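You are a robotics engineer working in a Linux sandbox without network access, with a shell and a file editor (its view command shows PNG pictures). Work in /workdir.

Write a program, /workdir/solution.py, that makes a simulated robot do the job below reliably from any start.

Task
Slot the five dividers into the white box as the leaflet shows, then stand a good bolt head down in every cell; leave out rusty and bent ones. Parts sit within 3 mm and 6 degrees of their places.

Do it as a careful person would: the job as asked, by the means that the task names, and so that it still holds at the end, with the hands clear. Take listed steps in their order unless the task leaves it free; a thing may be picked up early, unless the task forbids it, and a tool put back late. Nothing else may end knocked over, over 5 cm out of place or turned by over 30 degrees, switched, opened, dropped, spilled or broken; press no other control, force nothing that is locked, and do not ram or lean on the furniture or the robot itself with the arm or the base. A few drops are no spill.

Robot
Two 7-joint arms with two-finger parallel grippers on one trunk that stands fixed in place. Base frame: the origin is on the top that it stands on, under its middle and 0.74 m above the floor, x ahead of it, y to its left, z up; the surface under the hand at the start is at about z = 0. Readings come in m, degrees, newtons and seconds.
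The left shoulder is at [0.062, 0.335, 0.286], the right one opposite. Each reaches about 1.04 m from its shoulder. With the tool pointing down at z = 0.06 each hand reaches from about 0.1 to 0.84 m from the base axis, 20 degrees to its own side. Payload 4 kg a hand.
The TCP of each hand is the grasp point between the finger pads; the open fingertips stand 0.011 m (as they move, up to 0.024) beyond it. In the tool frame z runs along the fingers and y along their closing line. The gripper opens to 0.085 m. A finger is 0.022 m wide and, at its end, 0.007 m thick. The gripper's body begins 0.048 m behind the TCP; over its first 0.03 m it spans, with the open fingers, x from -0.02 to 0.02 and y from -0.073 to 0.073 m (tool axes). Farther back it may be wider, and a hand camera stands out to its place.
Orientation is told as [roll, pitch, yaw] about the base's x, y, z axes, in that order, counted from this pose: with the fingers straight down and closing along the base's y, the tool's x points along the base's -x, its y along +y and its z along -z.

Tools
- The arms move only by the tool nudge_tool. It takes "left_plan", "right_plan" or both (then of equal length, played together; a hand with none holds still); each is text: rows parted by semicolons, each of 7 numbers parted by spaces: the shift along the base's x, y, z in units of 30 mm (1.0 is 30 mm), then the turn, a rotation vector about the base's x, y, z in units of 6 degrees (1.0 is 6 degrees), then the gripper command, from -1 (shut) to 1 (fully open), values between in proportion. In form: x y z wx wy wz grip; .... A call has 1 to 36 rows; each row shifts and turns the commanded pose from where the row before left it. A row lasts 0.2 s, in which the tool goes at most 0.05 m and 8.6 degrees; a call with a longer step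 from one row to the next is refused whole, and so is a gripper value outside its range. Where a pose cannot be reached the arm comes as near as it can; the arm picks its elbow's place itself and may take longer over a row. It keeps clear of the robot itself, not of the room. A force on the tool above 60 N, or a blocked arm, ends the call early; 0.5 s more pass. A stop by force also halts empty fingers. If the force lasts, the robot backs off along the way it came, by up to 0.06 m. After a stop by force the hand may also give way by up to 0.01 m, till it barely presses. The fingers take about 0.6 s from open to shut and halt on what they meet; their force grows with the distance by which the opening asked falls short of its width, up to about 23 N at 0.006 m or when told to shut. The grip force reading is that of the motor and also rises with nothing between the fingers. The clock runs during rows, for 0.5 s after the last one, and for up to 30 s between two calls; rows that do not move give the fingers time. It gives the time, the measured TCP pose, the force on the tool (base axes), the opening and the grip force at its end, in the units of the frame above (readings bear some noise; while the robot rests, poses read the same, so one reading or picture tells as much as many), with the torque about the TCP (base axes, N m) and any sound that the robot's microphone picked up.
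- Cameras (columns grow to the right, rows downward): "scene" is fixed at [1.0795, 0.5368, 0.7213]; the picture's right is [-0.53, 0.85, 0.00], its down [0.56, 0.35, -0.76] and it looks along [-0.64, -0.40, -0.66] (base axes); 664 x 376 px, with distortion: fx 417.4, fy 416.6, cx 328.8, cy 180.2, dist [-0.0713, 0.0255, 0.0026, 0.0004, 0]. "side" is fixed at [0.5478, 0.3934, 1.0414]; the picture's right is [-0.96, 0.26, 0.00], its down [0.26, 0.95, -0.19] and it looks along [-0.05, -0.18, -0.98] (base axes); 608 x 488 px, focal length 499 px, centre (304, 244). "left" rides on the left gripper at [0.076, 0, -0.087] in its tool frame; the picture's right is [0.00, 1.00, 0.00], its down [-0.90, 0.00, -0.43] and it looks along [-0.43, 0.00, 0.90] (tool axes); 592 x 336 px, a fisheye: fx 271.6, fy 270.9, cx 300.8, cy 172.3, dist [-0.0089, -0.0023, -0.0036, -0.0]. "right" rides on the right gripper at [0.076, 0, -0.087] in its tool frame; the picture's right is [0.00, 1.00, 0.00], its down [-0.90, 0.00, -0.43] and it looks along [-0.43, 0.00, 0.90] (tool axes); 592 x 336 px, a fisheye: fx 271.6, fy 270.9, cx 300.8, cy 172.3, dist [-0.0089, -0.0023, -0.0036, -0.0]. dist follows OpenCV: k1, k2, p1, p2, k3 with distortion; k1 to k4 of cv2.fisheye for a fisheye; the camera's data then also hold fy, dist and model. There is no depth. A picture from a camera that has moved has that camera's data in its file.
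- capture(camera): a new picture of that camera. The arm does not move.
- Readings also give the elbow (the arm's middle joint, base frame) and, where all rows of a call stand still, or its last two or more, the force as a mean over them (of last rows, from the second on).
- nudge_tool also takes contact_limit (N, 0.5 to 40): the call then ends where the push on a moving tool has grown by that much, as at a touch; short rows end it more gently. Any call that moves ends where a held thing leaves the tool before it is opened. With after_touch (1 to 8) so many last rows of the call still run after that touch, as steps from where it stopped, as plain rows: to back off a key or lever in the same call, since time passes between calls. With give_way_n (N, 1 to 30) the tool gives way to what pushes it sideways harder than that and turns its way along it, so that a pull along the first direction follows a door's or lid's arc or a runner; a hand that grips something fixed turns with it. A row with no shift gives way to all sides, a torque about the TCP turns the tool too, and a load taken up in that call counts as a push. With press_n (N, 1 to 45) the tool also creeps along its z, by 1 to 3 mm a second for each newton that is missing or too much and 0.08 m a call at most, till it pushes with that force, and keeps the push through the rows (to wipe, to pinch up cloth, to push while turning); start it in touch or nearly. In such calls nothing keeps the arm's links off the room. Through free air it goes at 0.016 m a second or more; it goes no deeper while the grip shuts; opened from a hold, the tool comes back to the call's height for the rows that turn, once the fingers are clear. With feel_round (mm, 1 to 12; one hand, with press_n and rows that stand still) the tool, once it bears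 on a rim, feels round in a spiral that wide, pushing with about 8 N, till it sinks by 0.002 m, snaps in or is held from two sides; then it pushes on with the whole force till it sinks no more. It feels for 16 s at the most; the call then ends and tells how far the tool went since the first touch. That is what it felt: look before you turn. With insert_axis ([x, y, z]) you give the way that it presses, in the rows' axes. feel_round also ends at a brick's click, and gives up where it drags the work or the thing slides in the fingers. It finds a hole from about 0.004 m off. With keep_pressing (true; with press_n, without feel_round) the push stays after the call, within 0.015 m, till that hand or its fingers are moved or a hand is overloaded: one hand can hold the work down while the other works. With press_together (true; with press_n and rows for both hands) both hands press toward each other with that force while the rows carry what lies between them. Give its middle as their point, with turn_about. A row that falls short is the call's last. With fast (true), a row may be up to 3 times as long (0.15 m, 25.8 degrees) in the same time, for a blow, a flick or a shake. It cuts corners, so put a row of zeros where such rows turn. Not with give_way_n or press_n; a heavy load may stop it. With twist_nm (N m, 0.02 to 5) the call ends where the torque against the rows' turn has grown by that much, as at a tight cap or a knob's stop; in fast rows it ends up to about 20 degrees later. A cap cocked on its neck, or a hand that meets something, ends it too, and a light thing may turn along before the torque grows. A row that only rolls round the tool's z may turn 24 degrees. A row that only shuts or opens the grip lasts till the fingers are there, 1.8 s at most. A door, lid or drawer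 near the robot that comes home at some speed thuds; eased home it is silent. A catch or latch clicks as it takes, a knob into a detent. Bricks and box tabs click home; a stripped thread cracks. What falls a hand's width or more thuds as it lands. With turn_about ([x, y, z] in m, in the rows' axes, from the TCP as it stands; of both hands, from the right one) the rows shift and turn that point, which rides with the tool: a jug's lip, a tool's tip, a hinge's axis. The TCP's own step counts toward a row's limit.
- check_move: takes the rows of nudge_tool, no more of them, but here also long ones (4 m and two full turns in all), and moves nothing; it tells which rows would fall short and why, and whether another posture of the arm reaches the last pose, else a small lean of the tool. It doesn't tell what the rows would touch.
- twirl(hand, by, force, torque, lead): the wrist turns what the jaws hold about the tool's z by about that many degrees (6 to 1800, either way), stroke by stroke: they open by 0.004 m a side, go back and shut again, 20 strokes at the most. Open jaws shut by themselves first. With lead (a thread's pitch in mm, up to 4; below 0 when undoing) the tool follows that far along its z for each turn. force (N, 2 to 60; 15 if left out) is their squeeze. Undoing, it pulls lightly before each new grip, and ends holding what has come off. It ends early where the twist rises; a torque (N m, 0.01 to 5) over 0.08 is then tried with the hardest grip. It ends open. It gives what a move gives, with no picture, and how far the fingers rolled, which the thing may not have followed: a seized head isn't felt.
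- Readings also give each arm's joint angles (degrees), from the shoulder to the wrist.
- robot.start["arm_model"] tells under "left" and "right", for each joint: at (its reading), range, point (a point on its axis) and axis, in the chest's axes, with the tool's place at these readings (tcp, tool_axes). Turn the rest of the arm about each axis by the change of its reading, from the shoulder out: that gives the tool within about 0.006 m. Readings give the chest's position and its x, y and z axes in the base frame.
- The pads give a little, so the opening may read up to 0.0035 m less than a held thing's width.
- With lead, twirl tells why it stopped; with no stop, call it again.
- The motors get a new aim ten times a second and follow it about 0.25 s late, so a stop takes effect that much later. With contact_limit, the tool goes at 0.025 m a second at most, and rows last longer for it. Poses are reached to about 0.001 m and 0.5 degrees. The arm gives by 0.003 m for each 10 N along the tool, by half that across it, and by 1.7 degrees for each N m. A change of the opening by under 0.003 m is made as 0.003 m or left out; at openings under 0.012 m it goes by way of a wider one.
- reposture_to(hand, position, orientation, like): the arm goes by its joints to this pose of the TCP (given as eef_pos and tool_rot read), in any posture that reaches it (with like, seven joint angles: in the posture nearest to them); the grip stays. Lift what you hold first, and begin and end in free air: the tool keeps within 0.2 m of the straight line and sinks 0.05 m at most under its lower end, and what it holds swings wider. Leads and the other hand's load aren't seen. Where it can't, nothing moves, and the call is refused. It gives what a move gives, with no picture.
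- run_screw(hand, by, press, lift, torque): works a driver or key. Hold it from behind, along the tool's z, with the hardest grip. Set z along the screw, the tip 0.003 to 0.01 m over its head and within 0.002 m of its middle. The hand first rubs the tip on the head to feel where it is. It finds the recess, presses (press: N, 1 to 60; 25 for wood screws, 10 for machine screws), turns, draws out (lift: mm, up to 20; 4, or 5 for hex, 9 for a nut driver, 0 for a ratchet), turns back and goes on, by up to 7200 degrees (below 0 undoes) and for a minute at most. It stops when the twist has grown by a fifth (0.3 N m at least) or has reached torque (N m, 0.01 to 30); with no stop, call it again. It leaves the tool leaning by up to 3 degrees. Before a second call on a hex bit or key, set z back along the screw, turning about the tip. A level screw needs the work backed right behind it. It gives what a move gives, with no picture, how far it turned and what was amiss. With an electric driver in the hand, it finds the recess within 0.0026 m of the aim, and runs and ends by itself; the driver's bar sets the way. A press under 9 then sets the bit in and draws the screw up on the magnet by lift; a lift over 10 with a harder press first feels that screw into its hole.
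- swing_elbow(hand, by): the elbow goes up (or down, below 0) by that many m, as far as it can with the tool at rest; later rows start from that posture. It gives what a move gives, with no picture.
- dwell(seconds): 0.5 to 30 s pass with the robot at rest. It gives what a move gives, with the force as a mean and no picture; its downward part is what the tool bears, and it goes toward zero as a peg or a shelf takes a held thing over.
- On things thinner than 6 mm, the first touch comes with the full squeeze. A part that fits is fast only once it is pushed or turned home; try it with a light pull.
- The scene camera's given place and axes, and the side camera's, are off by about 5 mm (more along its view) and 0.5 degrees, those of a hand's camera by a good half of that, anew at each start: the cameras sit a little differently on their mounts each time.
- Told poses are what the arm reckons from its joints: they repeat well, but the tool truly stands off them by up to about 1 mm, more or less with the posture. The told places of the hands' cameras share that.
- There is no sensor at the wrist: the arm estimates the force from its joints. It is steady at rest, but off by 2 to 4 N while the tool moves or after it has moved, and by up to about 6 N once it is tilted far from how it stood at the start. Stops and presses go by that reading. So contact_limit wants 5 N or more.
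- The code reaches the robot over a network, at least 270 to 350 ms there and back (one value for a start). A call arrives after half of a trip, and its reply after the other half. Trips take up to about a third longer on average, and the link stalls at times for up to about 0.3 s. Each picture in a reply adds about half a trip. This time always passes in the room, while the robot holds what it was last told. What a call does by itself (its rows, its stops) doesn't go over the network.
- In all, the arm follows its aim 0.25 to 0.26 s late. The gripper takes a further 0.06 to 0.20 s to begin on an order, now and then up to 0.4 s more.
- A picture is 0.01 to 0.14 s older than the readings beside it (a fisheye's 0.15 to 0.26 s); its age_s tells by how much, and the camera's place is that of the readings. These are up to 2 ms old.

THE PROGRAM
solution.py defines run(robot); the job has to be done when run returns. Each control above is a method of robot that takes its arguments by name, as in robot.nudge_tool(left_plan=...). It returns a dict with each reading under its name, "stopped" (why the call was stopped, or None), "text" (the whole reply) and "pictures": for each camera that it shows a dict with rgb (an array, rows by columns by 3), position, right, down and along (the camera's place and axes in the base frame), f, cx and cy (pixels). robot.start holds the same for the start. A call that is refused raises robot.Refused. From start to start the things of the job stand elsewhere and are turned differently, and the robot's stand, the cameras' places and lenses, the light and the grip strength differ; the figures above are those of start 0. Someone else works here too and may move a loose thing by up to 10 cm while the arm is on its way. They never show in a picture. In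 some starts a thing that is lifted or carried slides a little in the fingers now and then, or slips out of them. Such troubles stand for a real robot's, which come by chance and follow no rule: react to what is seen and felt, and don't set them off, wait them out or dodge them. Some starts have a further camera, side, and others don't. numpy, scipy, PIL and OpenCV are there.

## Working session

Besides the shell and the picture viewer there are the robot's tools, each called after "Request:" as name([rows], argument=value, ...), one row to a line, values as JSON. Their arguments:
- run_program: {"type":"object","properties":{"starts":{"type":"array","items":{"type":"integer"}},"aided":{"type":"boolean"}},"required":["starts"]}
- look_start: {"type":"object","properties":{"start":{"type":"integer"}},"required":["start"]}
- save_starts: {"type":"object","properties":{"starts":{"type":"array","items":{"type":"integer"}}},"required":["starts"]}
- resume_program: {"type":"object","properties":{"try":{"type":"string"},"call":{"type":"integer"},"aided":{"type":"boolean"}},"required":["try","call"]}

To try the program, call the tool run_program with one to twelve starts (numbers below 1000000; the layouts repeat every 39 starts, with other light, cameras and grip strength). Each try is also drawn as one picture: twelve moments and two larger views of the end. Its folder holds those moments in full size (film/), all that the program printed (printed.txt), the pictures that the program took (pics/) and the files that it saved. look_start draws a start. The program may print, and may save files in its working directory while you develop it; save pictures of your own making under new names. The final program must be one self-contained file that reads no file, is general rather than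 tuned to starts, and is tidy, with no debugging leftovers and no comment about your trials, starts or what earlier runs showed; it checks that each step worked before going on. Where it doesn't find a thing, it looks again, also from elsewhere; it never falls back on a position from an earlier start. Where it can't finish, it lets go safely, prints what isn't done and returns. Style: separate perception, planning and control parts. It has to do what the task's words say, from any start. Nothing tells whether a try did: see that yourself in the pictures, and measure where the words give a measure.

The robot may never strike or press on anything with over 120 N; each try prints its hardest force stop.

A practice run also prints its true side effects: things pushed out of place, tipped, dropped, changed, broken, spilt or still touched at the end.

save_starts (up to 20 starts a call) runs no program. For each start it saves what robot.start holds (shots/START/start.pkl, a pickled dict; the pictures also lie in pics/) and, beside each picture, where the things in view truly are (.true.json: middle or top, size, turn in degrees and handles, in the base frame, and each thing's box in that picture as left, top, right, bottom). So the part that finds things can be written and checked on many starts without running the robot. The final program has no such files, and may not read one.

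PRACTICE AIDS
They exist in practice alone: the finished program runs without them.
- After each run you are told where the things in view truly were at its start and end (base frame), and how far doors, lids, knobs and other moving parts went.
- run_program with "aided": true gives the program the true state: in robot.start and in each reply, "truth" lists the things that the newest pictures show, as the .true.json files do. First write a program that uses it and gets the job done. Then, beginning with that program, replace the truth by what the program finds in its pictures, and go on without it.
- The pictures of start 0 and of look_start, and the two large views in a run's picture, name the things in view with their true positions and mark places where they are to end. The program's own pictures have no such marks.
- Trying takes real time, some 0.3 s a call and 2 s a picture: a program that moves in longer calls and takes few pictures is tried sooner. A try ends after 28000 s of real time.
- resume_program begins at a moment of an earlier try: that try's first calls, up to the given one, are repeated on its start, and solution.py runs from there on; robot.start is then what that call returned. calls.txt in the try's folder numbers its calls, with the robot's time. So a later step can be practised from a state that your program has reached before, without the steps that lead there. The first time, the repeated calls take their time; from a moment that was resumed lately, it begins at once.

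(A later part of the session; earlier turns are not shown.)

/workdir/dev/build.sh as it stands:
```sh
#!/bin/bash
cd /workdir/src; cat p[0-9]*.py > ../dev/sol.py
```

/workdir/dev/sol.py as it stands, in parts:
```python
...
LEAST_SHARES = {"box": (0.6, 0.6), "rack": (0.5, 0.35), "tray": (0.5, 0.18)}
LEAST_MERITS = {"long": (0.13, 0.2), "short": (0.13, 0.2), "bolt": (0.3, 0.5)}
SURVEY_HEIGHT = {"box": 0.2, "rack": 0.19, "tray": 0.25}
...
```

```bash
cd /workdir; cat src/p2_fit.py src/p3a_parts.py
```

```text
# ======================================================================================
# Perception: fitting shapes to a fraction of a pixel
# ======================================================================================

LEAST_STEP = {"blue": 10.0, "log blue": 7.0, "log warm": 5.0, "steel": 4.0}


def trace_edges(view, edges, usable, reach, clear=None):
    """Look across each expected edge point for the real edge, up to `reach` pixels away.
    Gives the pixels found, the directions looked in, and which points were in sight and found."""
    pixels = view.project(edges.points)
    along = view.project(edges.points + 1e-3 * edges.along) - pixels
    along /= np.linalg.norm(along, axis=1, keepdims=True) + 1e-12
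    across = along[:, ::-1] * [-1, 1]
    brighter = view.project(edges.points + 1e-3 * edges.bright) - pixels
    across *= np.sign((brighter * across).sum(1, keepdims=True))
    steps = np.arange(-reach - 1.5, reach + 1.51, 0.25)
    lines = pixels[:, None] + steps[None, :, None] * across[:, None]
    image = view.channels[edges.channel]
    profile = np.mean([view.sample(image, lines + k * along[:, None]) for k in (-1, 0, 1)], 0)
    slope = 4 * gaussian_filter1d(profile, 2.0, axis=1, order=1, mode="nearest")
    open_air = view.sample((view.clear if clear is None else clear).astype(np.float32), lines) > 0.99
    peak = (slope[:, 1:-1] >= slope[:, :-2]) & (slope[:, 1:-1] > slope[:, 2:]) & open_air[:, 1:-1]
    merit = peak * slope[:, 1:-1] * (np.abs(steps[1:-1]) <= reach) / (1 + (steps[1:-1] / reach) ** 2)
    rows, best = np.arange(len(pixels)), merit.argmax(1) + 1
    low, top, high = (slope[rows, best + k] for k in (-1, 0, 1))
    offset = steps[best] + 0.125 * np.clip((high - low) / (2 * top - low - high + 1e-9), -1, 1)
    in_sight = usable & open_air[:, np.abs(steps) <= 1.5].all(1)
    found = in_sight & (merit.max(1) > 0) & (top > LEAST_STEP[edges.channel])
    return pixels + offset[:, None] * across, across, in_sight, found


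@dataclass
class Fit:
    values: np.ndarray
    shares: np.ndarray
    counts: np.ndarray

    @property
    def share(self):
        """The share of the edge points in sight that lie on real edges."""
        return float(self.shares @ self.counts / max(self.counts.sum(), 1))

    @property
    def weakest(self):
        """The same for the weakest group of edges."""
        return float(min(self.shares[self.counts >= 8], default=0.0))


def fit_shape(views, shape, guess, spread, reaches, clears=None):
    """Adjust the values of `shape(values, view)`, a list of (Edges, usable), to the pictures.
    `spread` is how far each value may be off its guess; `reaches` narrow the search, in pixels."""
    guess, spread = np.array(guess, float), np.array(spread, float)
    clears = clears or [None] * len(views)
    values = guess.copy()

    def trace(reach):
        return [[trace_edges(view, edges, usable, reach, clear) for edges, usable in shape(values, view)]
                for view, clear in zip(views, clears)]

    def misses(trial, traces):
        return [[((view.project(edges.points) - pixels) * across).sum(1)
                 for (edges, _), (pixels, across, _, _) in zip(shape(trial, view), traced)]
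                for view, traced in zip(views, traces)]

    for reach in reaches:
        traces = trace(reach)
        found = np.concatenate([t[3] for traced in traces for t in traced])

        def flat(trial):
            return np.concatenate([m for per_view in misses(trial, traces) for m in per_view])[found]

        miss = flat(values)
        jacobian = np.stack([(flat(values + 0.01 * step) - miss) / 0.01 for step in np.diag(spread)], 1)
        shift, drift = np.zeros(len(values)), (values - guess) / spread
        for tolerance in np.geomspace(reach, max(0.4, reach / 8), 8):
            weight = 1 / (1 + ((miss + jacobian @ shift) / tolerance) ** 2) ** 2
            shift = -np.linalg.solve(jacobian.T @ (weight[:, None] * jacobian) + np.eye(len(values)),
                                     jacobian.T @ (weight * miss) + drift)
        values = values + shift * spread
    traces = trace(2.0)
    hits = np.sum([[(t[3] & (np.abs(m) < 1.0)).sum() for t, m in zip(traced, per_view)]
                   for traced, per_view in zip(traces, misses(values, traces))], 0)
    counts = np.sum([[t[2].sum() for t in traced] for traced in traces], 0)
    return Fit(values, hits / np.maximum(counts, 1), counts)


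def edge_strength(view, edges, clear=None):
    """How much brighter the picture is on the bright side of each edge point (-1..1, 0 if hidden)."""
    pixels = view.project(edges.points)
    across = view.project(edges.points + 1e-3 * edges.bright) - pixels
    across *= 1.3 / (np.linalg.norm(across, axis=-1, keepdims=True) + 1e-12)
    image = view.channels[edges.channel]
    step = view.sample(image, pixels + across) - view.sample(image, pixels - across)
    return np.tanh(step / (6 * LEAST_STEP[edges.channel])) * view.sees(edges.points, clear)


def best_guess(view, shape, guesses, clear=None, penalty=0.0):
    """Of many guesses, one a row, the one whose edges lie best on those of the picture."""
    merit = np.mean([(edge_strength(view, edges, clear) * usable).sum(-1) / np.maximum(usable.sum(-1), 1)
                     for edges, usable in shape(guesses, view)], 0)
    return guesses[np.argmax(merit - penalty)]


def everywhere(edges):
    return edges, np.ones(edges.points.shape[:-1], bool)


def facing(view, edges, outward=1):
    """How far the camera stands on the outer side of each edge point."""
    return outward * ((view.position - edges.points) * edges.bright).sum(1)


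RIM_EDGES = (rectangle(RIM_INNER, RIM_Z, 1, "blue", 0.004, 0.004),
             rectangle(RIM_OUTER, RIM_Z, -1, "blue", 0.004, 0.004))


def box_shape(values, view):
    """The white rim. Its outer edge counts only where the white wall below it is out of sight."""
    inner, outer = (edges.at(level(values)) for edges in RIM_EDGES)
    return [everywhere(inner), (outer, facing(view, outer, -1) < -0.003)]


def plate_shape(half, height, values, view):
    """A dark plate against the table: its foot on the near sides, its top on the far sides.
    The sides along x and those along y count apart."""
    sides = rectangle(half, 0.0, 1, "log warm", 0.006, 0.004)
    edges = sides.at(level(values))
    edges.points[:, 2] = height * (facing(view, edges) < 0)
    return [(edges, sides.along[:, axis] > 0.5) for axis in (0, 1)]


def fit_box(views, guess, reaches=(16, 10, 5, 2)):
    return fit_shape(views, box_shape, guess, (0.01, 0.01, 0.1), reaches)


def calibrate_camera(views, box):
    """From pictures of the box's white rim taken all round: the fit of the box and the camera's calibration."""
    def shape(values, view):
        view.remount(values[3:])
        return box_shape(values[:3], view)

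    spread = [0.02, 0.02, 0.1] + [0.003] * 3 + [0.006] * 3
    fit = fit_shape(views, shape, [*box, 0, 0, 0, 0, 0, 0], spread, (16, 12, 6, 3, 2, 2))
    rim = rectangle(np.add(RIM_INNER, RIM_OUTER) / 2, RIM_Z, 1, "blue", 0.004, 0.004).at(level(fit.values)).points
    white = np.median(np.vstack([view.colours(rim) for view in views]), 0)
    return fit, Calibration(tuple(fit.values[3:]), tuple(220 / np.maximum(white, 50)))


def fit_rack(views, guess, reaches=(16, 10, 5, 2)):
    def shape(values, view):
        return plate_shape(RACK_HALF, RACK_Z, values, view)
    return fit_shape(views, shape, guess, (0.01, 0.01, 0.1), reaches)


POCKET_EDGES = joined([circle(x, y, TRAY_Z, POCKET_RADIUS, 1, "log warm", 12) for x, y in POCKETS])


def fit_tray(views, guess, reaches=(16, 10, 5)):
    def shape(values, view):
        return plate_shape(TRAY_HALF, TRAY_Z, values, view) + [everywhere(POCKET_EDGES.at(level(values)))]

    rough = fit_shape(views, lambda values, view: shape(values, view)[:2], guess, (0.01, 0.01, 0.1), reaches)
    return fit_shape(views, shape, rough.values, (0.003, 0.003, 0.03), (3, 2))


# ======================================================================================
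# Perception: dividers
# ======================================================================================

def top_spans(kind):
    """The stretches of a divider's light top edge; the long one's is broken by its slots."""
    end = DIVIDER_LENGTH[kind] / 2 - CHAMFER[0]
    slots = np.array([-CELL_PITCH, 0.0, CELL_PITCH] if kind == "long" else [])
    return list(zip([-end, *slots + SLOT_MOUTH], [*slots - SLOT_MOUTH, end]))


def top_edges(kind):
    half = DIVIDER_THICKNESS / 2
    return joined([line((a + 0.003, s * half, 0), (b - 0.003, s * half, 0), (0, -s, 0), "log warm", 0.004)
                   for a, b in top_spans(kind) for s in (-1, 1)])


TOP_EDGES = {kind: top_edges(kind) for kind in DIVIDER_LENGTH}


def fit_divider_line(views, slot):
    """The frame `slot`, shifted sideways and turned onto a divider's top edge in the pictures."""
    def shape(values, view):
        return [everywhere(TOP_EDGES["short"].at(slot @ level((0.0, *values))))]
    return slot @ level((0.0, *fit_shape(views, shape, (0, 0), (0.003, 0.02), (4, 2)).values))


def ridge_profile(views, frame, xs):
    """Whether a light, thin top edge shows at each x along a frame's x axis: above 0 if so, 0 if it is hidden."""
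    total, count = 0.0, 1e-6
    for view in views:
        left, middle, right = (frame.points(np.c_[xs, np.full((len(xs), 2), (y, 0))]) for y in (-0.003, 0, 0.003))
        light = [view.sample(view.channels["log warm"], view.project(p)) for p in (left, middle, right)]
        ridge = np.mean([np.tanh(np.maximum(light[1] - light[k], 0) / 25) for k in (0, 2)], 0) - 0.35
        total, count = total + ridge * view.sees(middle), count + view.sees(middle)
    return total / count


SHIFTS = np.linspace(-0.03, 0.03, 121)


def divider_merits(views, frame, kind):
    """For each of SHIFTS along a frame's x axis, how much of a divider's top edge shows there, in metres."""
    step = 0.0005
    xs = np.arange(-0.11, 0.11, step)
    covered = np.any([(xs > a + SHIFTS[:, None]) & (xs < b + SHIFTS[:, None]) for a, b in top_spans(kind)], 0)
    return step * covered @ ridge_profile(views, frame, xs)


def find_racked_dividers(views, rack):
    found = []
    for y in RACK_PITCH * np.arange(-2, 3):
        frames = [fit_divider_line(views, level(rack) @ level((0, y + lean, 0), PLATE_Z + DIVIDER_HEIGHT))
                  for lean in (0, -0.003, 0.003)]
        options = [(merit, shift, kind, frame) for frame, kind in product(frames, DIVIDER_LENGTH)
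                   for merit, shift in zip(divider_merits(views, frame, kind), SHIFTS)]
        merit, shift, kind, frame = max(options, key=lambda option: option[0])
        if merit > 0.02:
            found.append(Part(kind, frame @ level((shift, 0, 0))))
    return found


def find_racked_divider(view, divider):
    """A close look along a divider in the rack; None if it isn't there."""
    frame = fit_divider_line([view], divider.frame)
    merits = divider_merits([view], frame, divider.kind)
    return Part(divider.kind, frame) if np.interp(0, SHIFTS, merits) > max(0.02, 0.75 * merits.max()) else None


def find_seated_divider(view, goal):
    """The divider in the grooves of `goal`, however high it sits there, or None.
    The camera has to look at its face."""
    def frame(values):
        return goal.frame @ Frame(values[..., :1] * UP, rotation("y", values[..., 1]))

    def shape(values, view):
        return [everywhere(TOP_EDGES[goal.kind].at(frame(values)))]

    guesses = combinations(np.arange(0, 0.04, 0.001), deg(np.arange(-4, 4.1, 1.0)))
    guesses = guesses[np.abs(np.sin(guesses[:, 1])) * DIVIDER_LENGTH[goal.kind] / 2 <= guesses[:, 0] + 0.002]
    guess = best_guess(view, shape, guesses, penalty=0.1 * (guesses[:, 0] > 0.002))
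    fit = fit_shape([view], shape, guess, (0.003, 0.03), (2, 2))
    return Part(goal.kind, frame(fit.values)) if fit.share > 0.45 else None


# ======================================================================================
# Perception: bolts
# ======================================================================================

HEAD_EDGES = rectangle(HEAD_HALF, HEAD_HEIGHT - BOLT_LENGTH, -1, "steel", 0.0015, 0.001)
TIP_EDGES = circle(0, 0, 0, TIP_RADIUS, -1, "blue", 24)


def bolt_shape(frame, view):
    """The head's top face, the shank's two flanks and the far rim of the tip, as the camera sees them."""
    eye = frame.inverse().points(view.position[None])
    toward = eye * [1, 1, 0] / np.linalg.norm(eye[..., :2], axis=-1, keepdims=True)
    side = np.cross(UP, toward)
    head, sight = HEAD_EDGES.points, eye - HEAD_EDGES.points
    nearest = -(head * sight)[..., :2].sum(-1) / ((sight[..., :2] ** 2).sum(-1) + 1e-12)
    passing = head + np.clip(nearest, 0, -head[:, 2] / sight[..., 2])[..., None] * sight
    in_sight = np.linalg.norm(passing[..., :2], axis=-1) > SHANK_RADIUS + 0.001
    sign, depth = combinations((-1, 1), np.arange(0.004, 0.046, 0.003)).T[..., None]
    flanks = Edges(sign * SHANK_RADIUS * side - depth * UP, UP[None], -sign * side, "steel")
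    angle = np.linspace(-1, 1, 9)[:, None]
    radial = np.sin(angle) * side - np.cos(angle) * toward
    tip = Edges(TIP_RADIUS * radial, np.cross(UP, radial), -radial, "steel")
    return [(HEAD_EDGES.at(frame), in_sight), everywhere(flanks.at(frame)), everywhere(tip.at(frame))]


def standing_frame(place, values):
    """A bolt's frame; the values are its tip's x and y in the frame `place`, its yaw, and its lean about x and y."""
    axes = rotation("x", values[..., 3]) @ rotation("y", values[..., 4]) @ rotation("z", values[..., 2])
    return place @ Frame(values[..., :3] * [1, 1, 0], axes)


def shank_points(bolt, length):
    """Points round a bolt's tip, and round its shank this far below."""
    ring = circle(0, 0, 0, SHANK_RADIUS, 1, "steel", 8).points
    return bolt.frame.points(np.vstack([ring, ring - length * UP]))


def find_pocketed_bolt(view, bolt, others):
    """A close look at a bolt in the tray, among the `others` that may stand in the way; None if it isn't there."""
    def distance(part):
        return np.linalg.norm((part.top - view.position)[:2])

    def shape(values, view):
        return bolt_shape(standing_frame(bolt.frame, values), view)

    nearer = [shank_points(other, BOLT_LENGTH - HEAD_HEIGHT) for other in others
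              if distance(other) < distance(bolt) - 0.005]
    clear = view.clear & ~view.silhouette(nearer, 1)
    shifts = np.linspace(-0.003, 0.003, 7)
    guess = best_guess(view, shape, combinations(shifts, shifts, deg(np.arange(-90, 90, 6)), [0], [0]), clear)
    fit = fit_shape([view], shape, guess, (0.003, 0.003, 0.15, 0.007, 0.007), (3, 2, 2), [clear])
    found = Part("bolt", bolt.frame @ level(fit.values[:3]))
    return found if fit.shares[0] > 0.5 and fit.share > 0.5 else None


def find_seated_bolt(view, goal):
    """The bolt in the cell of `goal`, upright or leaning on a wall, or None. The camera has to look
    nearly straight down into the cell, where the tip is bright and the head lies in the shade."""
    def tip_shape(values, view):
        return [everywhere(TIP_EDGES.at(goal.frame @ level(values)))]

    def head_shape(values, view):
        edges, in_sight = bolt_shape(standing_frame(goal.frame, values), view)[0]
        return [(replace(edges, channel="log blue"), in_sight)]

    shifts = np.arange(-0.016, 0.0161, 0.0007)
    guess = best_guess(view, tip_shape, combinations(shifts, shifts, [0]))
    tip = fit_shape([view], tip_shape, guess, (0.002, 0.002, 1e-6), (3, 2))
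    x, y, _ = tip.values
    red, _, blue = view.colours(goal.frame.points(0.6 * TIP_EDGES.points + [x, y, 0])).T
    if np.mean((blue > 60) & (blue > 0.75 * red)) < 0.8:
        return None
    leans = deg([0, *range(-22, -11), *range(12, 23)])
    leans = leans[(np.abs(y + BOLT_LENGTH * np.sin(leans)) < CELL_HALF - HEAD_HALF[1] + 0.002) | (leans == 0)]
    guesses = combinations([x], [y], deg(np.arange(-90, 90, 4)), leans, [0])
    guesses = (guesses[:, None] + combinations([0], [0], [0], deg([-1, 0, 1]), deg([-1, 0, 1]))).reshape(-1, 5)
    guess = best_guess(view, head_shape, guesses, penalty=0.25 * (np.abs(guesses[:, 3]) > deg(6)))
    fit = fit_shape([view], head_shape, guess, (1e-6, 1e-6, 0.15, 0.03, 0.03), (3, 2, 2))
    frame = standing_frame(goal.frame, fit.values)
    if abs(fit.values[3]) < deg(6):
        frame = Frame(frame.points(-0.045 * UP) + 0.045 * UP, rotation("z", frame.yaw))
    foot = goal.frame.inverse().points(frame.points(-BOLT_LENGTH * UP))
    return Part("bolt", frame) if tip.share + fit.share > 1.2 and np.abs(foot[:2]).max() < 0.011 else None


def judge_bolt(views, bolt):
    """The bolt at this place as it really stands, and whether it is a good one. A rusty one shows
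    no steel outline, and a bent one shows it best with its tip off to one side."""
    x, y = combinations(*[np.linspace(-0.014, 0.014, 29)] * 2).T
    frames = standing_frame(bolt.frame, np.c_[x, y, 0 * x, -y / BOLT_LENGTH, x / BOLT_LENGTH])
    merits = np.mean([edge_strength(view, edges).mean(-1) for view in views
                      for edges, _ in bolt_shape(frames, view)[1:] + [everywhere(TIP_EDGES.at(frames))]], 0)
    straight, best = merits[np.hypot(x, y) < 0.0045].max(), merits.max()
    if straight - (best - straight) > 0.5:
        return bolt, True
    return (Part("bolt", frames[merits.argmax()]) if best > 0.5 else bolt), False


def pocket_places(tray):
    """A bolt as it would stand in each pocket."""
    return [Part("bolt", level(tray) @ level((x, y, 0), PLATE_Z + BOLT_LENGTH)) for x, y in POCKETS]


def views_of_tip(views, bolt):
    around = bolt.frame.points(combinations((-0.012, 0.012), (-0.012, 0.012), (0,)))
    return [view for view in views if view.sees(around).all()]


def find_twist(view, grasp):
    """How far a bolt has turned about its own axis between the fingers since it was gripped as `grasp`.
    It may also have slid along the tool's x and z and swung about the closing line."""
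    near_side = np.sign(grasp.inverse().points(CAMERA_AT)[1])
    x, y = HEAD_HALF
    foot = line((0.001 - x, near_side * y, -BOLT_LENGTH), (x - 0.001, near_side * y, -BOLT_LENGTH),
                (0, -near_side, 0), "steel", 0.0015)

    def shape(slide, view):
        swing = Frame(PINCH_AT + slide[..., :3], rotation("y", slide[..., 3])) @ Frame(-PINCH_AT, np.eye(3))
        frame = view.tool @ swing @ grasp @ Frame(np.zeros(3), rotation("z", slide[..., 4]))
        head, _, tip = bolt_shape(frame, view)
        return [head, everywhere(foot.at(frame)), tip]

    clear = np.ones_like(view.clear)
    guesses = combinations(np.arange(-0.004, 0.0041, 0.001), [0], [0, 0.003, 0.005, 0.007, 0.009, 0.011],
                           deg([0, -3, 3, -5, 5, -7, 7, -9, 9, -11, 11]), deg(np.arange(-24, 25, 4)))
    unlikely = np.abs(guesses) @ [20, 0, 8, 0.5, 0.05] + 0.2 * (guesses[:, 3] != 0) + 0.04 * (guesses[:, 2] > 0.002)
    guess = best_guess(view, shape, guesses, clear, unlikely)
    return fit_shape([view], shape, guess, (0.001, 0.0005, 0.0001, deg(0.05), deg(6)), (2, 2), [clear]).values[4]
```

```bash
cd /workdir; cat src/p3b_stray.py src/p4a_plan.py
```

```text
# ======================================================================================
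# Perception: a part that has fallen and lies anyhow
# ======================================================================================

def prism_edges(outline, low, high, step):
    """Points on the edges of a prism along z, as rows of: point, way along, normals of the two faces there."""
    corners = np.c_[outline, np.zeros(len(outline))]
    sides = np.roll(corners, -1, 0) - corners
    normals = np.cross(sides, UP) / np.linalg.norm(sides, axis=1, keepdims=True)
    rows = []
    for corner, side, normal, before in zip(corners, sides, normals, np.roll(normals, 1, 0)):
        for z, way, other in ((low, side, -UP), (high, side, UP), (low, (high - low) * UP, before)):
            length = np.linalg.norm(way)
            shares = (np.arange(round(length / step)) + 0.5) / max(round(length / step), 1)
            rows += [(corner + z * UP + share * way, way / length, normal, other) for share in shares]
    return np.array(rows)


@cache
def wireframe(kind):
    """A part's `prism_edges`, and points well inside its outline, both counted from its middle."""
    half = HEIGHT[kind] / 2
    if kind == "bolt":
        neck, corners = HEAD_HEIGHT - half, np.multiply(HEAD_HALF, [(-1, -1), (1, -1), (1, 1), (-1, 1)])
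        edges = np.vstack([prism_edges(circle(0, 0, 0, SHANK_RADIUS, 1, "", 12).points[:, :2], neck, half, 0.006),
                           prism_edges(corners, -half, neck, 0.005)])
        inside = np.vstack([combinations([0], [0], np.linspace(neck + 0.004, half - 0.004, 8)),
                            combinations((-0.009, 0, 0.009), [0], [neck - 0.004])])
    else:
        end, side = DIVIDER_LENGTH[kind] / 2, DIVIDER_THICKNESS / 2
        slot = [(side, half), (side, 0), (-side, 0), (-side, half)]
        outline = [(-end, half), (-end, -half), (end, -half), (end, half)]
        outline += [(x + dx, y) for x in SLOTS[kind][::-1] for dx, y in slot]
        edges = prism_edges(outline, -side, side, 0.011) @ rotation("x", np.pi / 2 * (-1 if kind == "long" else 1))
        inside = combinations(np.unique(SLOTS[kind][:, None] + [-0.0225, -0.0105, 0.0105, 0.0225]), [0],
                              np.linspace(0.007 - half, half - 0.007, 4))
    return edges.astype(np.float32), inside.astype(np.float32)


def known_steel(view, scene):
    """Mask of the pixels that look like steel anyway: the white outside of the box, and the standing bolts,
    of which only the upper part shows between the dividers."""
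    box, bodies = level(scene.places["box"], RIM_Z), []
    outside, opening = Block(box, RIM_OUTER, RIM_Z - NEST_Z), Block(box, np.subtract(RIM_INNER, 0.003), 0)
    for bolt in (part for part in scene.parts if part.kind == "bolt"):
        if outside.distance(bolt.middle) < -0.01:
            bodies.append(shank_points(bolt, 0.6 * BOLT_LENGTH))
        else:
            bodies += [shank_points(bolt, BOLT_LENGTH), bolt.blocks[1].corners]
    return view.silhouette(bodies, 3) | view.silhouette([outside.corners], 3) & ~view.silhouette([opening.corners])


class Sight:
    """A view laid flat on a `grid` on the table, with what speaks for a part of some kind at each place.
    An edge is a complex number with twice its angle, so that it does not matter which side is brighter.
    `fill` tells what may lie inside the part's outline, and `top` what may be one of its upward faces."""

    def __init__(self, view, kind, scene, grid):
        self.eye, self.low = view.position.astype(np.float32), grid[0, 0].astype(np.float32)
        self.step, self.size = float(grid[0, 1, 0] - grid[0, 0, 0]), len(grid)
        self.seen = cv2.erode(view.from_above(view.clear, grid, 0), np.ones((5, 5))) > 0.99
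        rgb = view.from_above(cv2.GaussianBlur(view.rgb, (0, 0), 0.6), grid, 0)
        red, green, blue = np.moveaxis(rgb, 2, 0)
        light, grey = 100 * np.log(rgb + 20), (blue + 5) / (red + 5)
        if kind == "bolt":
            steel = np.clip(np.min([(grey - 0.78) / 0.15, (1.3 - grey) / 0.15, (blue - 45) / 20], 0), -1, 1)
            known = view.from_above(known_steel(view, scene), grid, 0) > 0.3
            self.edges = self._edges(40 * steel[..., None]) * ~known
            self.fill, self.top = 0.5 * self.seen * np.minimum(steel, ~known), np.zeros_like(steel)
        else:
            tint = 12 * cv2.GaussianBlur(light[..., 0] - light[..., 1], (0, 0), 0.0012 / self.step)
            plain = self._edges(light)
            well_lit = (green > 120) & (view.from_above(view.overexposed, grid, 0) == 0)
            faint = self._edges(tint[..., None]) * cv2.erode(well_lit.astype(np.uint8), np.ones((7, 7)))
            self.images = [light[..., 1] - 310, 2 * (tint - np.median(tint)) + 128]
            self.edges = self._unexplained(np.where(np.abs(faint) > np.abs(plain), faint, plain), scene)
            busy = np.maximum((grey - 0.72) / 0.1, 2 * cv2.blur(np.abs(self._unexplained(plain, scene)), (5, 5)))
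            dull = np.maximum((130 - green) / 30, (grey - 0.7) / 0.1)
            self.fill = -0.4 * self.seen * np.clip(busy, 0, 1)
            self.top = -0.3 * self.seen * np.clip(cv2.erode(dull, np.ones((5, 5))), 0, 1)
        self.blur(0.002)

    def _edges(self, image):
        gx, gy = (cv2.Sobel(image, cv2.CV_32F, dx, 1 - dx).reshape(image.shape) for dx in (1, 0))
        edges = ((gy - 1j * gx) ** 2).mean(-1) / (8000 * self.step) ** 2
        return self.seen * edges / (np.abs(edges) + 6 ** 2)

    def _unexplained(self, edges, scene):
        """The edges without those that the known things account for."""
        known = np.zeros((*edges.shape, 2), np.float32)
        for block in scene.plates + scene.upright:
            corners = np.rint(self.flat(block.corners)).astype(int)
            for start, end in (corners[[i, i + k]] for i in range(8) for k in (1, 2, 4) if not i & k):
                way = complex(*(end - start))
                if abs(way) * self.step > 0.008:
                    way = (way / abs(way)) ** 2
                    cv2.line(known, start, end, (way.real, way.imag), round(0.005 / self.step))
        return edges * (edges.real * known[..., 0] + edges.imag * known[..., 1] < 0.7 * np.abs(edges))

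    def blur(self, width):
        """Let each edge count this far to either side."""
        real, imag = (cv2.GaussianBlur(part, (0, 0), width / self.step) for part in (self.edges.real, self.edges.imag))
        self.blurred = ((real - 1j * imag) * np.hypot(1, width / 0.0015)).astype(np.complex64)

    def flat(self, points):
        stretch = self.eye[2] / (self.eye[2] - points[..., 2:])
        return (self.eye[:2] - self.low + (points[..., :2] - self.eye[:2]) * stretch) / self.step

    def at(self, image, points):
        index = np.clip(np.rint(self.flat(points)).astype(np.int32), 0, self.size - 1)
        return image[index[..., 1], index[..., 0]]

    def support(self, points, ways):
        """How clearly an edge runs through each point in the given way (-1..1)."""
        way = ways[..., :2] + (points[..., :2] - self.eye[:2]) * ways[..., 2:] / (self.eye[2] - points[..., 2:])
        way = way[..., 0] + 1j * way[..., 1]
        return np.minimum((self.at(self.blurred, points) * way * way).real / (np.abs(way) ** 2 + 0.01), 1)

    def rays(self):
        """The lines of sight to both ends of each long, straight edge."""
        images = np.clip(self.images, 0, 255).astype(np.uint8)
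        ends = np.vstack([cv2.createLineSegmentDetector().detect(image)[0] for image in images]).reshape(-1, 2, 2)
        ends = ends[np.linalg.norm(ends[:, 1] - ends[:, 0], axis=1) * self.step > 0.022]
        return np.dstack([self.low + self.step * ends, np.zeros((len(ends), 2))]) - self.eye


def divider_guesses(sights, kind, centre, half, random, count=40000):
    """Random frames of a divider's middle that put one of its long edges on a line that two views agree on."""
    lines = []
    for (first, rays), (second, others) in permutations([(sight, sight.rays()) for sight in sights], 2):
        planes = np.cross(others[:, 0], others[:, 1])
        depths = planes @ (second.eye - first.eye) / (rays @ planes.T + 1e-12)
        ends = first.eye + np.einsum("ikj,ikc->ijkc", depths, rays).reshape(-1, 2, 3)
        lines.append(ends[(np.abs(ends - [*centre[:2], 0.061]) < [half + 0.03, half + 0.03, 0.064]).all((1, 2))])
    ends = np.vstack(lines)
    lengths = np.linalg.norm(ends[:, 1] - ends[:, 0], axis=1)
    ways = (ends[:, 1] - ends[:, 0]) / lengths[:, None]
    points = ends[:, :1] + np.linspace(0.05, 0.95, 8)[:, None] * (ends[:, 1:] - ends[:, :1])
    support = np.sort([sight.support(points, ways[:, None]).mean(1) for sight in sights], 0)[1:].mean(0)
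    weights = np.maximum(support, 0) ** 6 * lengths ** 2 * (lengths < DIVIDER_LENGTH[kind] + 0.015) + 1e-20
    chosen = random.choice(len(ends), count, p=weights / weights.sum())
    across = np.cross(ways[chosen], random.normal(size=(count, 3)))
    across /= np.linalg.norm(across, axis=1, keepdims=True)
    along = (DIVIDER_LENGTH[kind] - 0.005 - lengths[chosen]) / 2 * np.clip(random.uniform(-1.5, 1.5, count), -1, 1)
    middles = np.c_[along, np.zeros(count), random.choice([-0.5, 0.5], count) * DIVIDER_HEIGHT]
    axes = np.stack([ways[chosen], across, np.cross(ways[chosen], across)], -1)
    return Frame(ends[chosen].mean(1), axes) @ Frame(middles, np.eye(3))


def bolt_guesses(sights, centre, half, random, count=20000):
    """Random frames of a bolt's middle at points that look like steel from all sides."""
    points = random.uniform([*centre[:2] - half, 0.003], [*centre[:2] + half, 0.1], (50 * count, 3))
    weights = np.maximum(np.mean([sight.at(sight.fill, points) for sight in sights], 0, float), 0) ** 4 + 1e-12
    chosen = random.choice(len(points), count, p=weights / weights.sum())
    return Frame(points[chosen], Rotation.random(count, random).as_matrix())


def stray_merits(sights, kind, scene, frames):
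    """How well a part with its middle at each of the frames fits the views, and could rest there."""
    frames = Frame(frames.origin.astype(np.float32), frames.axes.astype(np.float32))
    edges, inside = wireframe(kind)
    local, ways, first, second = np.moveaxis(edges, 1, 0)
    points, ways, inside = (frames.points(local), frames.directions(ways), frames.points(inside))
    first_up, second_up = (frames.axes[:, 2] @ normals.T > 0.7 for normals in (first, second))

    def mean_where(chosen, values):
        return np.bincount(np.nonzero(chosen)[0], values, len(chosen)) / np.maximum(chosen.sum(1), 1)

    outline, weights, colour = 0.0, 0.0, 0.0
    for sight in sights:
        eye = np.einsum("fij,fi->fj", frames.axes, sight.eye - frames.origin)
        shows = (eye @ first.T > (local * first).sum(1)) != (eye @ second.T > (local * second).sum(1))
        face_on = 1.0
        if kind != "bolt":
            shows |= first_up
            face_on = np.clip(4 * np.abs(eye[:, 1]) / np.linalg.norm(eye, axis=1) - 0.6, 0, 1)
        outline = outline + (0.7 + face_on) * mean_where(shows, sight.support(points[shows], ways[shows]))
        weights = weights + 0.7 + face_on
        colour = colour + face_on * sight.at(sight.fill, inside).mean(1)
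        colour = colour + mean_where(first_up | second_up, sight.at(sight.top, points[first_up | second_up]))
    lowest, highest = scene.ground(points)
    sunk = np.clip((lowest - points[..., 2] - 0.002) / 0.004, 0, 1).mean(1)
    gaps = (points[..., 2] - highest).min(1)
    if kind != "bolt":
        gaps = np.where(highest.any(1), gaps, frames.origin[:, 2])
    afloat = np.clip((gaps - 0.003) / 0.015, 0, 1)
    return outline / weights + colour / len(sights) - sunk - 0.3 * afloat - scene.is_remote(frames.origin)


def flat_on_table(middle):
    """The frame of a divider's middle, turned and lowered till one of its faces lies on the table."""
    face_up = Frame(np.zeros(3), rotation("x", np.copysign(np.pi / 2, middle.axes[2, 1])))
    return level((*middle.origin[:2], middle.yaw), DIVIDER_THICKNESS / 2) @ face_up


def find_stray(views, kind, scene, centre, half, step):
    """The pose, in a square round `centre`, in which a part fits the views best, and its merit.
    Random guesses are bred, the best of each round having ever closer offspring."""
    sights = [Sight(view, kind, scene, ground_grid(centre[:2], (half + 0.13,) * 2, step)) for view in views]
    random, brood = np.random.default_rng(0), 3000
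    if kind == "bolt":
        frames, spread = bolt_guesses(sights, centre, half, random), (0.3, 0.3, 0.7)
    else:
        frames, spread = divider_guesses(sights, kind, centre, half, random), (0.3, 0.1, 0.1)
    flips = Rotation.from_rotvec(np.pi * np.vstack([np.zeros((9, 3)), np.eye(3)])).as_matrix()
    for size, parents in zip(np.geomspace(1, 0.03, 15), np.geomspace(600, 8, 15).astype(int)):
        for sight in sights:
            sight.blur(0.0006 + 0.0014 * size)
        merits = np.concatenate([stray_merits(sights, kind, scene, frames[first:first + brood])
                                 for first in range(0, len(frames.origin), brood)])
        change = size * random.normal(size=(brood, 6)) * random.uniform(0.2, 1, (brood, 1))
        turns = Rotation.from_rotvec(change[:, 3:] * spread).as_matrix() @ random.choice(flips, brood)
        change[:parents], turns[:parents] = 0, np.eye(3)
        frames = frames[np.resize(np.argsort(-merits)[:parents], brood)] @ Frame(0.008 * change[:, :3], turns)
    middle = frames[0] if kind == "bolt" or frames[0].origin[2] > 0.004 else flat_on_table(frames[0])
    return Part(kind, middle @ level((0, 0, 0), HEIGHT[kind] / 2)), float(merits.max())


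# ======================================================================================
# Planning
# ======================================================================================

HIGH_Z = 0.38
SWING_Z = 0.23
CARRY_Z = {"long": 0.085, "short": 0.085, "bolt": 0.102}
UPPER_ARM = 0.421
FOREARM = 0.314
WRIST_TO_TCP = 0.31
WRIST_RANGE = (0.262, 0.714)
PITCHES = deg([0, 5, -5, 10, -10, 15, -15, 20, -20, 25, -25, 30, -30])
CHANGE_OF_ARMS = deg(4)
FLIPS = [level((0, 0, 0)), level((0, 0, np.pi))]


def raised(pose, height):
    return pose + [0, 0, height, 0, 0, 0]


def backed(pose, distance):
    """The pose drawn back along the fingers."""
    return np.r_[tool_frame(pose).points(-distance * UP), pose[3:]]


def upright(pose, z):
    """The pose at the height z, with the fingers straight down."""
    return np.r_[pose[:2], z, 0, 0, pose[5]]


def glide(start, end, step):
    """Poses, one a row, that lead from start to end and ease in and out."""
    change = end - start
    rows = max(np.linalg.norm(change[:3]) / step, np.abs(change[3:]).sum() / deg(8))
    weights = np.ones(max(1, int(np.ceil(rows - 0.01))))
    if rows > 1.5:
        weights = np.r_[0.5, weights[1:], 0.5]
    return [start + share * change for share in np.cumsum(weights) / weights.sum()]


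def grasp_for(kind, pitch):
    """A part's frame in the tool's when it is held by its top, the hand leaning by `pitch` about its closing
    line. The fingers close on a divider's faces, and on a bolt's shank in line with its head."""
    hand = rotation("z", np.pi / 2 if kind == "bolt" else 0.0) @ rotation("y", pitch) @ TOOL_DOWN
    return Frame(PINCH_AT, np.eye(3)) @ Frame(-GRIP_DEPTH / 2 * UP, hand).inverse()


def holding_pose(part, grasp, near_yaw):
    """The pose of a hand that holds a part as `grasp`; of the two ways round, the one near `near_yaw`."""
    poses = [pose_of(part.frame @ flip @ grasp.inverse(), near_yaw) for flip in FLIPS]
    return min(poses, key=lambda pose: abs(pose[5] - near_yaw))


def carry_lift(part):
    """How far a part has to rise to pass over everything in the row."""
    return max(CARRY_Z[part.kind] - (part.top[2] - HEIGHT[part.kind]), 0.02)


def misfit(part, goal):
    """How far a part is from its goal: the distance of its middle, and the angle."""
    relative = goal.frame.inverse() @ part.frame
    relative = relative @ level((0, 0, wrap(relative.yaw, np.pi) - relative.yaw))
    middle = -HEIGHT[part.kind] / 2 * UP
    return np.linalg.norm(relative.points(middle) - middle), Rotation.from_matrix(relative.axes).magnitude()


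class Reach:
    """Where an arm can hold its hand with the fingers pointing more or less down."""

    def __init__(self, shoulder):
        self.shoulder = shoulder

    def bearing(self, point):
        return np.arctan2(point[1] - self.shoulder[1], point[0] - self.shoulder[0])

    def easy_yaw(self, point, yaw=None):
        """The yaw with the wrist in the middle of its range, or the one in line with `yaw` nearest to it."""
        middle = self.bearing(point) - np.pi
        return middle if yaw is None else middle + wrap(yaw - middle, np.pi)

    def margin(self, pose):
        """How far a pose is from stretching or folding the arm too much, and its camera from the other arm."""
        wrist, camera = tool_frame(pose).points([-WRIST_TO_TCP * UP, CAMERA_AT])
        span, gap = np.linalg.norm(wrist - self.shoulder), np.linalg.norm(camera[:2] - self.shoulder[:2] * [1, -1])
        return min(span - WRIST_RANGE[0], WRIST_RANGE[1] - span, gap - 0.11)

    def allows(self, pose):
        """Whether the arm reaches a pose, however it leans, with its three wrist joints well inside their ranges."""
        if self.margin(pose) < 0:
            return False
        tool = tool_frame(pose)
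        wrist = tool.points(-WRIST_TO_TCP * UP)
        span = np.linalg.norm(wrist - self.shoulder)
        dip = (np.arccos((FOREARM ** 2 + span ** 2 - UPPER_ARM ** 2) / (2 * FOREARM * span))
               - np.arcsin((wrist - self.shoulder)[2] / span))
        forearm, elbow_hinge, _ = (rotation("z", self.bearing(wrist)) @ rotation("y", dip)).T
        hinge = np.cross(forearm, tool.axes[:, 2])
        hinge /= np.linalg.norm(hinge) + 1e-9
        angles = np.arccos(np.clip([hinge @ elbow_hinge, forearm @ tool.axes[:, 2], -hinge @ tool.axes[:, 1]], -1, 1))
        return angles[0] < deg(100) and deg(15) < angles[1] < deg(110) and angles[2] < deg(165)

    def pose_for(self, tool):
        return pose_of(tool, self.easy_yaw(tool.origin))

    def nearest(self, pose):
        """The pose, shifted toward or away from the shoulder as far as it takes to reach it."""
        outward = np.r_[rotation("z", self.bearing(pose))[:, 0], 0, 0, 0]
        shifts = sorted(np.arange(-0.5, 0.3, 0.005), key=abs)
        return next((pose + s * outward for s in shifts if self.margin(pose + s * outward) >= 0), pose)

    def way(self, *poses):
        """Steps that lead from the first pose to the last by way of the others, all within reach."""
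        return [self.nearest(pose) for start, end in zip(poses, poses[1:]) for pose in glide(start, end, 0.035)]

    def swing(self, start, *ends):
        """A `way` to poses that lean and face quite otherwise: the hand turns high up, and upright."""
        return self.way(start, upright(start, SWING_Z), upright(ends[0], SWING_Z), *ends)

    def rest(self):
        point = self.shoulder + [0.32, 0.06 * np.sign(self.shoulder[1]), 0.0]
        return np.array([point[0], point[1], HIGH_Z, 0, 0, self.easy_yaw(point)])

    def hold(self, part, grasp):
        """The pose that holds a part where it is, and by what margin the arm reaches it and can lift from it."""
        easy = self.easy_yaw(part.top)
        poses = [holding_pose(part, grasp, easy + turn) for turn in deg([0, -35, 35])]
        margins = [min(self.margin(pose), self.margin(raised(pose, carry_lift(part)))) for pose in poses]
        best = np.argmax(np.minimum(margins, 0))
        return poses[best], margins[best]

    def best_grasp(self, *parts):
        """The most upright grasp with which the arm reaches a part in all the given places, and its cost."""
        options = []
        for pitch in PITCHES:
            grasp = grasp_for(parts[0].kind, pitch)
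            shortfall = -min(self.hold(part, grasp)[1] for part in parts)
            if shortfall <= 0:
                return grasp, abs(pitch)
            options.append((grasp, 1 + 100 * shortfall + abs(pitch)))
        return min(options, key=lambda option: option[1])


def viewpoint(point, yaw, height, slant=deg(16)):
    """The pose whose camera sees a point from `height` above it, `slant` off the vertical."""
    pose = np.array([0, 0, 0, 0, 0, yaw], float)
    camera = point + height * (UP - np.tan(slant) * rotation("z", yaw)[:, 0])
    pose[:3] = camera - tool_frame(pose).points(CAMERA_AT)
    return pose


def plan_transfer(reaches, at_work, parts, goals):
    """Which arm (by its reach) should bring which part to which goal next, and with what grasp.
    An arm first takes what is easy for it and hard for the other one."""
    options = []
    for reach, other in (reaches, reaches[::-1]):
        def hardship(part):
            return reach.best_grasp(part)[1], other.hold(part, grasp_for(part.kind, 0.0))[1]

        part, goal = min(parts, key=hardship), min(goals, key=hardship)
        grasp, cost = reach.best_grasp(part, goal)
        options.append((cost + CHANGE_OF_ARMS * (reach is not at_work), reach, part, goal, grasp))
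    return min(options, key=lambda option: option[0])[1:]
```

```bash
cd /workdir; cat src/p4b_rescue.py; cat dev/sm.sh dev/lg.sh; ls runs | tail -30; df -h /workdir | tail -1
```

```text
# ======================================================================================
# Planning: picking up a part that has fallen
# ======================================================================================

MOST_LEAN = deg(55)
MEETING_Z = 0.17
APPROACH = 0.05
FINGER_PLAY = 0.012
TAKER_OPENING = 0.034
SHOVES = (0.028, 0.06)
MOST_DRIFT = 0.033


@cache
def hand_points(opening):
    """Points all over a hand, its camera and its wrist, in the tool frame."""
    camera = combinations((0.04, 0.1), (-0.035, 0.035), (-0.125, -0.072))
    wrist = np.vstack([circle(0, 0, z, 0.048, 1, "", 6).points for z in (-0.075, -0.05 - WRIST_TO_TCP)])
    share = np.linspace(0, 1, 9)[:, None, None, None]
    points = np.vstack([(share * body[:, None] + (1 - share) * body).reshape(-1, 3)
                        for body in hand_bodies(opening) + [camera, wrist]])
    return points[np.unique(np.round(points / 0.004), axis=0, return_index=True)[1]]


def swept(tool, opening):
    """The hand's points on its way in to a frame, and the room that each needs; only the fingertips may touch."""
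    points = hand_points(opening)
    needed = np.minimum(0.1 * (fingertip_reach(opening) - points[:, 2]) - 0.0015, 0.008)
    return np.vstack([tool.points(points - back * UP) for back in np.linspace(0, APPROACH, 3)]), np.tile(needed, 3)


def is_free(scene, pose, *openings):
    sweeps = (swept(tool_frame(pose), opening) for opening in openings)
    return all((scene.room(points) >= needed).all() for points, needed in sweeps)


def pinches(kind):
    """Ways to pinch a part: a point in its frame, the closing line, and the width there."""
    if kind == "bolt":
        lines = rotation("z", deg(np.arange(0, 360, 10)))
        shank, head = np.outer((-0.002, -0.02, -0.036, -0.048), UP), np.outer((-0.064, -0.071), UP)
        return ([(point, axes, THICKNESS[kind]) for point in (*shank, *head) for axes in lines]
                + [(point, axes, 2 * HEAD_HALF[0]) for point in head for axes in lines[9::18]])
    end, middle = DIVIDER_LENGTH[kind] / 2 - 0.012, -DIVIDER_HEIGHT / 2
    faces = combinations((-end, 0, end), [0], middle + np.array([-0.017, 0.017]))
    return ([(point, rotation("z", turn), THICKNESS[kind]) for point in faces for turn in (0, np.pi)]
            + [(point, rotation("x", turn), DIVIDER_HEIGHT) for turn in (-np.pi / 2, np.pi / 2)
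               for point in combinations((0.006 - end, 0, end - 0.006), [0], [middle])])


def picks(reaches, tool, width, stray, scene):
    """(reach, pose, width) for each arm that gets to a fallen part with the tool at this frame, and can lift it."""
    if -tool.axes[2, 2] > np.cos(MOST_LEAN):
        for reach in reaches:
            pose = reach.pose_for(tool)
            way = [pose, backed(pose, APPROACH), raised(pose, MEETING_Z - stray.middle[2])]
            if all(map(reach.allows, way)) and is_free(scene, pose, width, width + FINGER_PLAY):
                yield reach, pose, width


def pick_options(stray, scene, reaches):
    """All the `picks` for a fallen part, the surest first."""
    pitches = rotation("y", deg(np.arange(-180, 180, 10))) @ TOOL_DOWN
    options = []
    for point, closing, width in pinches(stray.kind):
        point = stray.frame.points(point)
        for axes in stray.frame.axes @ closing @ pitches:
            lean, slope = np.arccos(np.clip(-axes[2, 2], -1, 1)), abs(axes[2, 1])
            for depth in (0.0075, 0.0045, 0.0015) if width == DIVIDER_HEIGHT else (0.0075, 0.0045):
                if lean < MOST_LEAN:
                    cost = lean + slope - 40 * depth + 10 * np.linalg.norm(point - stray.middle)
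                    options.append((cost, Frame(point - (fingertip_reach(width) - depth) * axes[:, 2], axes), width))
    for _, tool, width in sorted(options, key=lambda option: option[0]):
        if stray.blocks[-1].distance(tool.points(hand_points(width))).min() > -0.001:
            yield from picks(reaches, tool, width, stray, scene)


def meeting_poses(kind, scene, giver, held, taker, grasp):
    """Poses in which one hand, holding a part as `held`, offers it and the other takes it as `grasp`; or None.
    The hands lean away from each other, over the part's holder if they can."""
    backs = [-frame.axes[2] for frame in (held, grasp)]
    up, apart = (v / (np.linalg.norm(v) + 1e-9) for v in (backs[0] + backs[1], backs[0] - backs[1]))
    if backs[0] @ up < np.cos(MOST_LEAN):
        return None
    holder, box = scene.places[HOLDER[kind]], scene.places["box"]
    offered = Frame(np.zeros(3), np.array([apart, np.cross(up, apart), up])) @ level((0, 0, 0), HEIGHT[kind] / 2)
    for share, turn in combinations((0, 0.4, 0.8), deg([0, 25, -25, 50, -50, 75, -75])):
        x, y, _ = holder + share * (box - holder)
        part = level((x, y, np.sign(giver.shoulder[1]) * np.pi / 2 + turn), MEETING_Z) @ offered
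        hands = [(reach, reach.pose_for(part @ frame.inverse())) for reach, frame in ((giver, held), (taker, grasp))]
        if all(reach.allows(pose) and reach.allows(backed(pose, APPROACH)) and is_free(scene, pose, TAKER_OPENING)
               for reach, pose in hands):
            return [pose for _, pose in hands]
    return None


def hands_apart(held, width, grasp):
    """Whether a second hand can come in to hold a part as `grasp` while the first holds it as `held`."""
    first, second = (swept(frame.inverse(), opening)[0]
                     for frame, opening in ((held, width + FINGER_PLAY), (grasp, TAKER_OPENING)))
    return np.isinf(KDTree(first).query(second, distance_upper_bound=0.009)[0]).all()


@dataclass
class Rescue:
    """One arm grips a fallen part at `pick`, where it is `width` wide. The part ends up held as `grasp`: at once,
    or in the other hand after the two have met at the `meeting` poses. Without a grasp it can only be lifted."""
    reach: Reach
    pick: np.ndarray
    width: float
    grasp: Frame = None
    meeting: list = None


def plan_rescue(stray, scene, reaches, goal):
    """The best Rescue for a fallen part that belongs at `goal`, or None if no hand gets to it."""
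    shifts = [0.0] if stray.kind == "bolt" else [0.0, CELL_PITCH, -CELL_PITCH]
    grasps = [grasp_for(stray.kind, pitch) @ level((shift, 0, 0)) for shift in shifts for pitch in PITCHES]
    fitting = {reach: [grasp @ flip for grasp in grasps if reach.hold(goal, grasp)[1] >= 0 for flip in FLIPS]
               for reach in reaches}
    for reach in reaches:
        for grasp in fitting[reach]:
            for pick in picks([reach], stray.frame @ grasp.inverse(), THICKNESS[stray.kind], stray, scene):
                return Rescue(*pick, grasp)
    lift_only = None
    for giver, pick, width in islice(pick_options(stray, scene, reaches), 60):
        lift_only = lift_only or Rescue(giver, pick, width)
        held, taker = tool_frame(pick).inverse() @ stray.frame, reaches[giver is reaches[0]]
        for grasp in fitting[taker]:
            meeting = hands_apart(held, width, grasp) and meeting_poses(stray.kind, scene, giver, held, taker, grasp)
            if meeting:
                return Rescue(giver, pick, width, grasp, meeting)
    return lift_only


def shoves(stray, scene, reaches, yaw, length):
    """(reach, start, end) for each way in which shut fingers can push a part this far in the direction `yaw`."""
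    way, side, _ = rotation("z", yaw).T
    offsets = stray.points - stray.middle
    rear = stray.points[np.argmin(offsets @ way + np.abs(offsets @ side) / 2)]
    heights = np.arange(max(stray.points[:, 2].min() - 0.006, 0.0007), rear[2] + 0.008, 0.003)
    for z, pitch, turn in combinations(heights, deg([0, 20, -20]), deg([0, 180, 90, 270])):
        axes = rotation("z", yaw + turn) @ rotation("y", pitch) @ TOOL_DOWN
        for aside, reach in product((0, 0.005, -0.005), reaches):
            tool = Frame(np.r_[rear[:2], z] + aside * side - 0.018 * way - FINGER_REACH * axes[:, 2], axes)
            poses = reach.pose_for(tool) + np.outer(np.linspace(0, length + 0.007, 5), [*way, 0, 0, 0])
            passing = tool.points(hand_points(0.0)) + np.arange(0.008, 0.022, 0.002)[:, None, None] * way
            if (stray.distance(swept(tool, 0.0)[0]).min() > 0.002 and stray.distance(passing).min() < -0.0005
                    and all(reach.allows(pose) and is_free(scene, raised(pose, -0.002), 0.0) for pose in poses)):
                yield reach, poses[0], poses[-1]


def plan_shove(stray, scene, reaches, drift):
    """One of the `shoves` that bring a fallen part to where a hand gets to it, or at least into the open; or None.
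    If the part lies on a thing, that may go along; `drift` tells how far it is out of its place already."""
    x, y, _ = stray.frame.axes[:, 2 if stray.kind == "bolt" else 0]
    options = []
    for length, yaw in combinations(SHOVES, np.arctan2(y, x) + deg([0, 180, 90, 270, 45, 135, 225, 315])):
        shift = length * rotation("z", yaw)[:, 0]
        moved = Part(stray.kind, Frame(stray.top + shift, stray.frame.axes))
        if drift is not None and np.linalg.norm(drift + shift) > max(np.linalg.norm(drift), MOST_DRIFT):
            continue
        on_the_way = stray.points + np.linspace(0, 1, 5)[:, None, None] * shift
        if (scene.aside(moved.middle) < max(scene.aside(stray.middle), 0.125)
                and scene.room(on_the_way).min() > min(scene.room(stray.points).min(), 0) - 0.002):
            shove = next(shoves(stray, scene, reaches, yaw, length), None)
            if shove and any(pick_options(moved, scene, reaches)):
                return shove
            if shove:
                options.append((min(block.distance(moved.middle) for block in scene.upright), shove))
    return max(options, key=lambda option: option[0])[1] if options else None


def set_down(scene, reach, pose, width, part):
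    """For a hand at `pose` that holds a part where it is this wide: the pose that lays the part on the freest
    other spot of the rack or the tray. If the arm gets to none, that is `pose` itself."""
    spots = combinations(*[np.linspace(-0.04, 0.04, 7)] * 2, [0])
    shifts = np.vstack([level(scene.places[name], RAILS_Z).points(spots * [stretch, 1, 1])
                        for name, stretch in (("rack", 1), ("tray", 2))])
    shifts -= [*part.middle[:2], part.points[:, 2].min()]
    rooms = np.min([block.distance(part.points + shifts[:, None]).min(1) for block in scene.upright], 0)
    for k in np.argsort(np.abs(np.linalg.norm(shifts, axis=1) - 0.06) / 10 - np.minimum(rooms, 0.065)):
        down = reach.pose_for(tool_frame(pose + np.r_[shifts[k], 0, 0, 0]))
        if rooms[k] > 0.01 and reach.allows(down) and is_free(scene, down, width + 2 * FINGER_PLAY):
            return down
    return pose


#!/bin/bash
# sm.sh try-prefix: one line per start
for r in $(ls -d /workdir/runs/$1_* | sort -t t -k3 -n); do echo "$(basename $r) calls $(wc -l < $r/calls.txt) slips $(grep -c 'STOP.*held thing' $r/log.txt) troubles $(grep -c 'PRINT Trouble' $r/log.txt) rescues $(grep -c plan_rescue $r/log.txt) shoves $(grep -c plan_shove $r/log.txt) $(grep -c 'PRINT All five' $r/log.txt | sed 's/1/done/; s/0/NOT DONE/')"; done
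#!/bin/bash
# lg.sh run [width]
grep "INJECTED\|PRINT\|STOP\|find_stray.* 0.08 \|plan_rescue\|plan_shove\|SHORT\|SOUND\|Error" /workdir/runs/$1/log.txt | grep -v "Not done\|STOP.*held thing\|STOP.*changed by as\|Picking up" | sed 's/; the commanded pose is now the measured one//; s/ from the box.s middle//; s/  */ /g; s/PRINT //; s/bright long //; s/\.0,/,/g; s/ divider//g' | cut -c1-${2:-150}
014_start31
014_start32
014_start33
014_start34
014_start35
015_start0
015_start1
015_start3
015_start36
015_start37
015_start38
016_start0
016_start32
016_start34
016_start38
016_start5
016_start8
017_start5
018_start39
018_start40
018_start41
018_start42
018_start43
018_start44
018_start45
018_start46
018_start47
018_start48
018_start49
018_start50
/dev/vda        252G   14G   68G  18% /
```

```bash
cd /workdir; cp -r src dev/src_old10; sed -i 's/LEAST_MERITS = {"long": (0.13, 0.2), "short": (0.13, 0.2)/LEAST_MERITS = {"long": (0.13, 0.25), "short": (0.13, 0.25)/' src/p6_job.py; cd dev; ./build.sh; cat sol.py dbg.py > ../solution.py; cd ..; python -W error -c "import ast;ast.parse(open('solution.py').read())"; grep -n LEAST_MERITS solution.py | head -1
```

```text
1610:LEAST_MERITS = {"long": (0.13, 0.25), "short": (0.13, 0.25), "bolt": (0.3, 0.5)}
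Exception ignored in: <_io.FileIO name='solution.py' mode='rb' closefd=True>
Traceback (most recent call last):
  File "<string>", line 1, in <module>
ResourceWarning: unclosed file <_io.TextIOWrapper name='solution.py' mode='r' encoding='UTF-8'>
```

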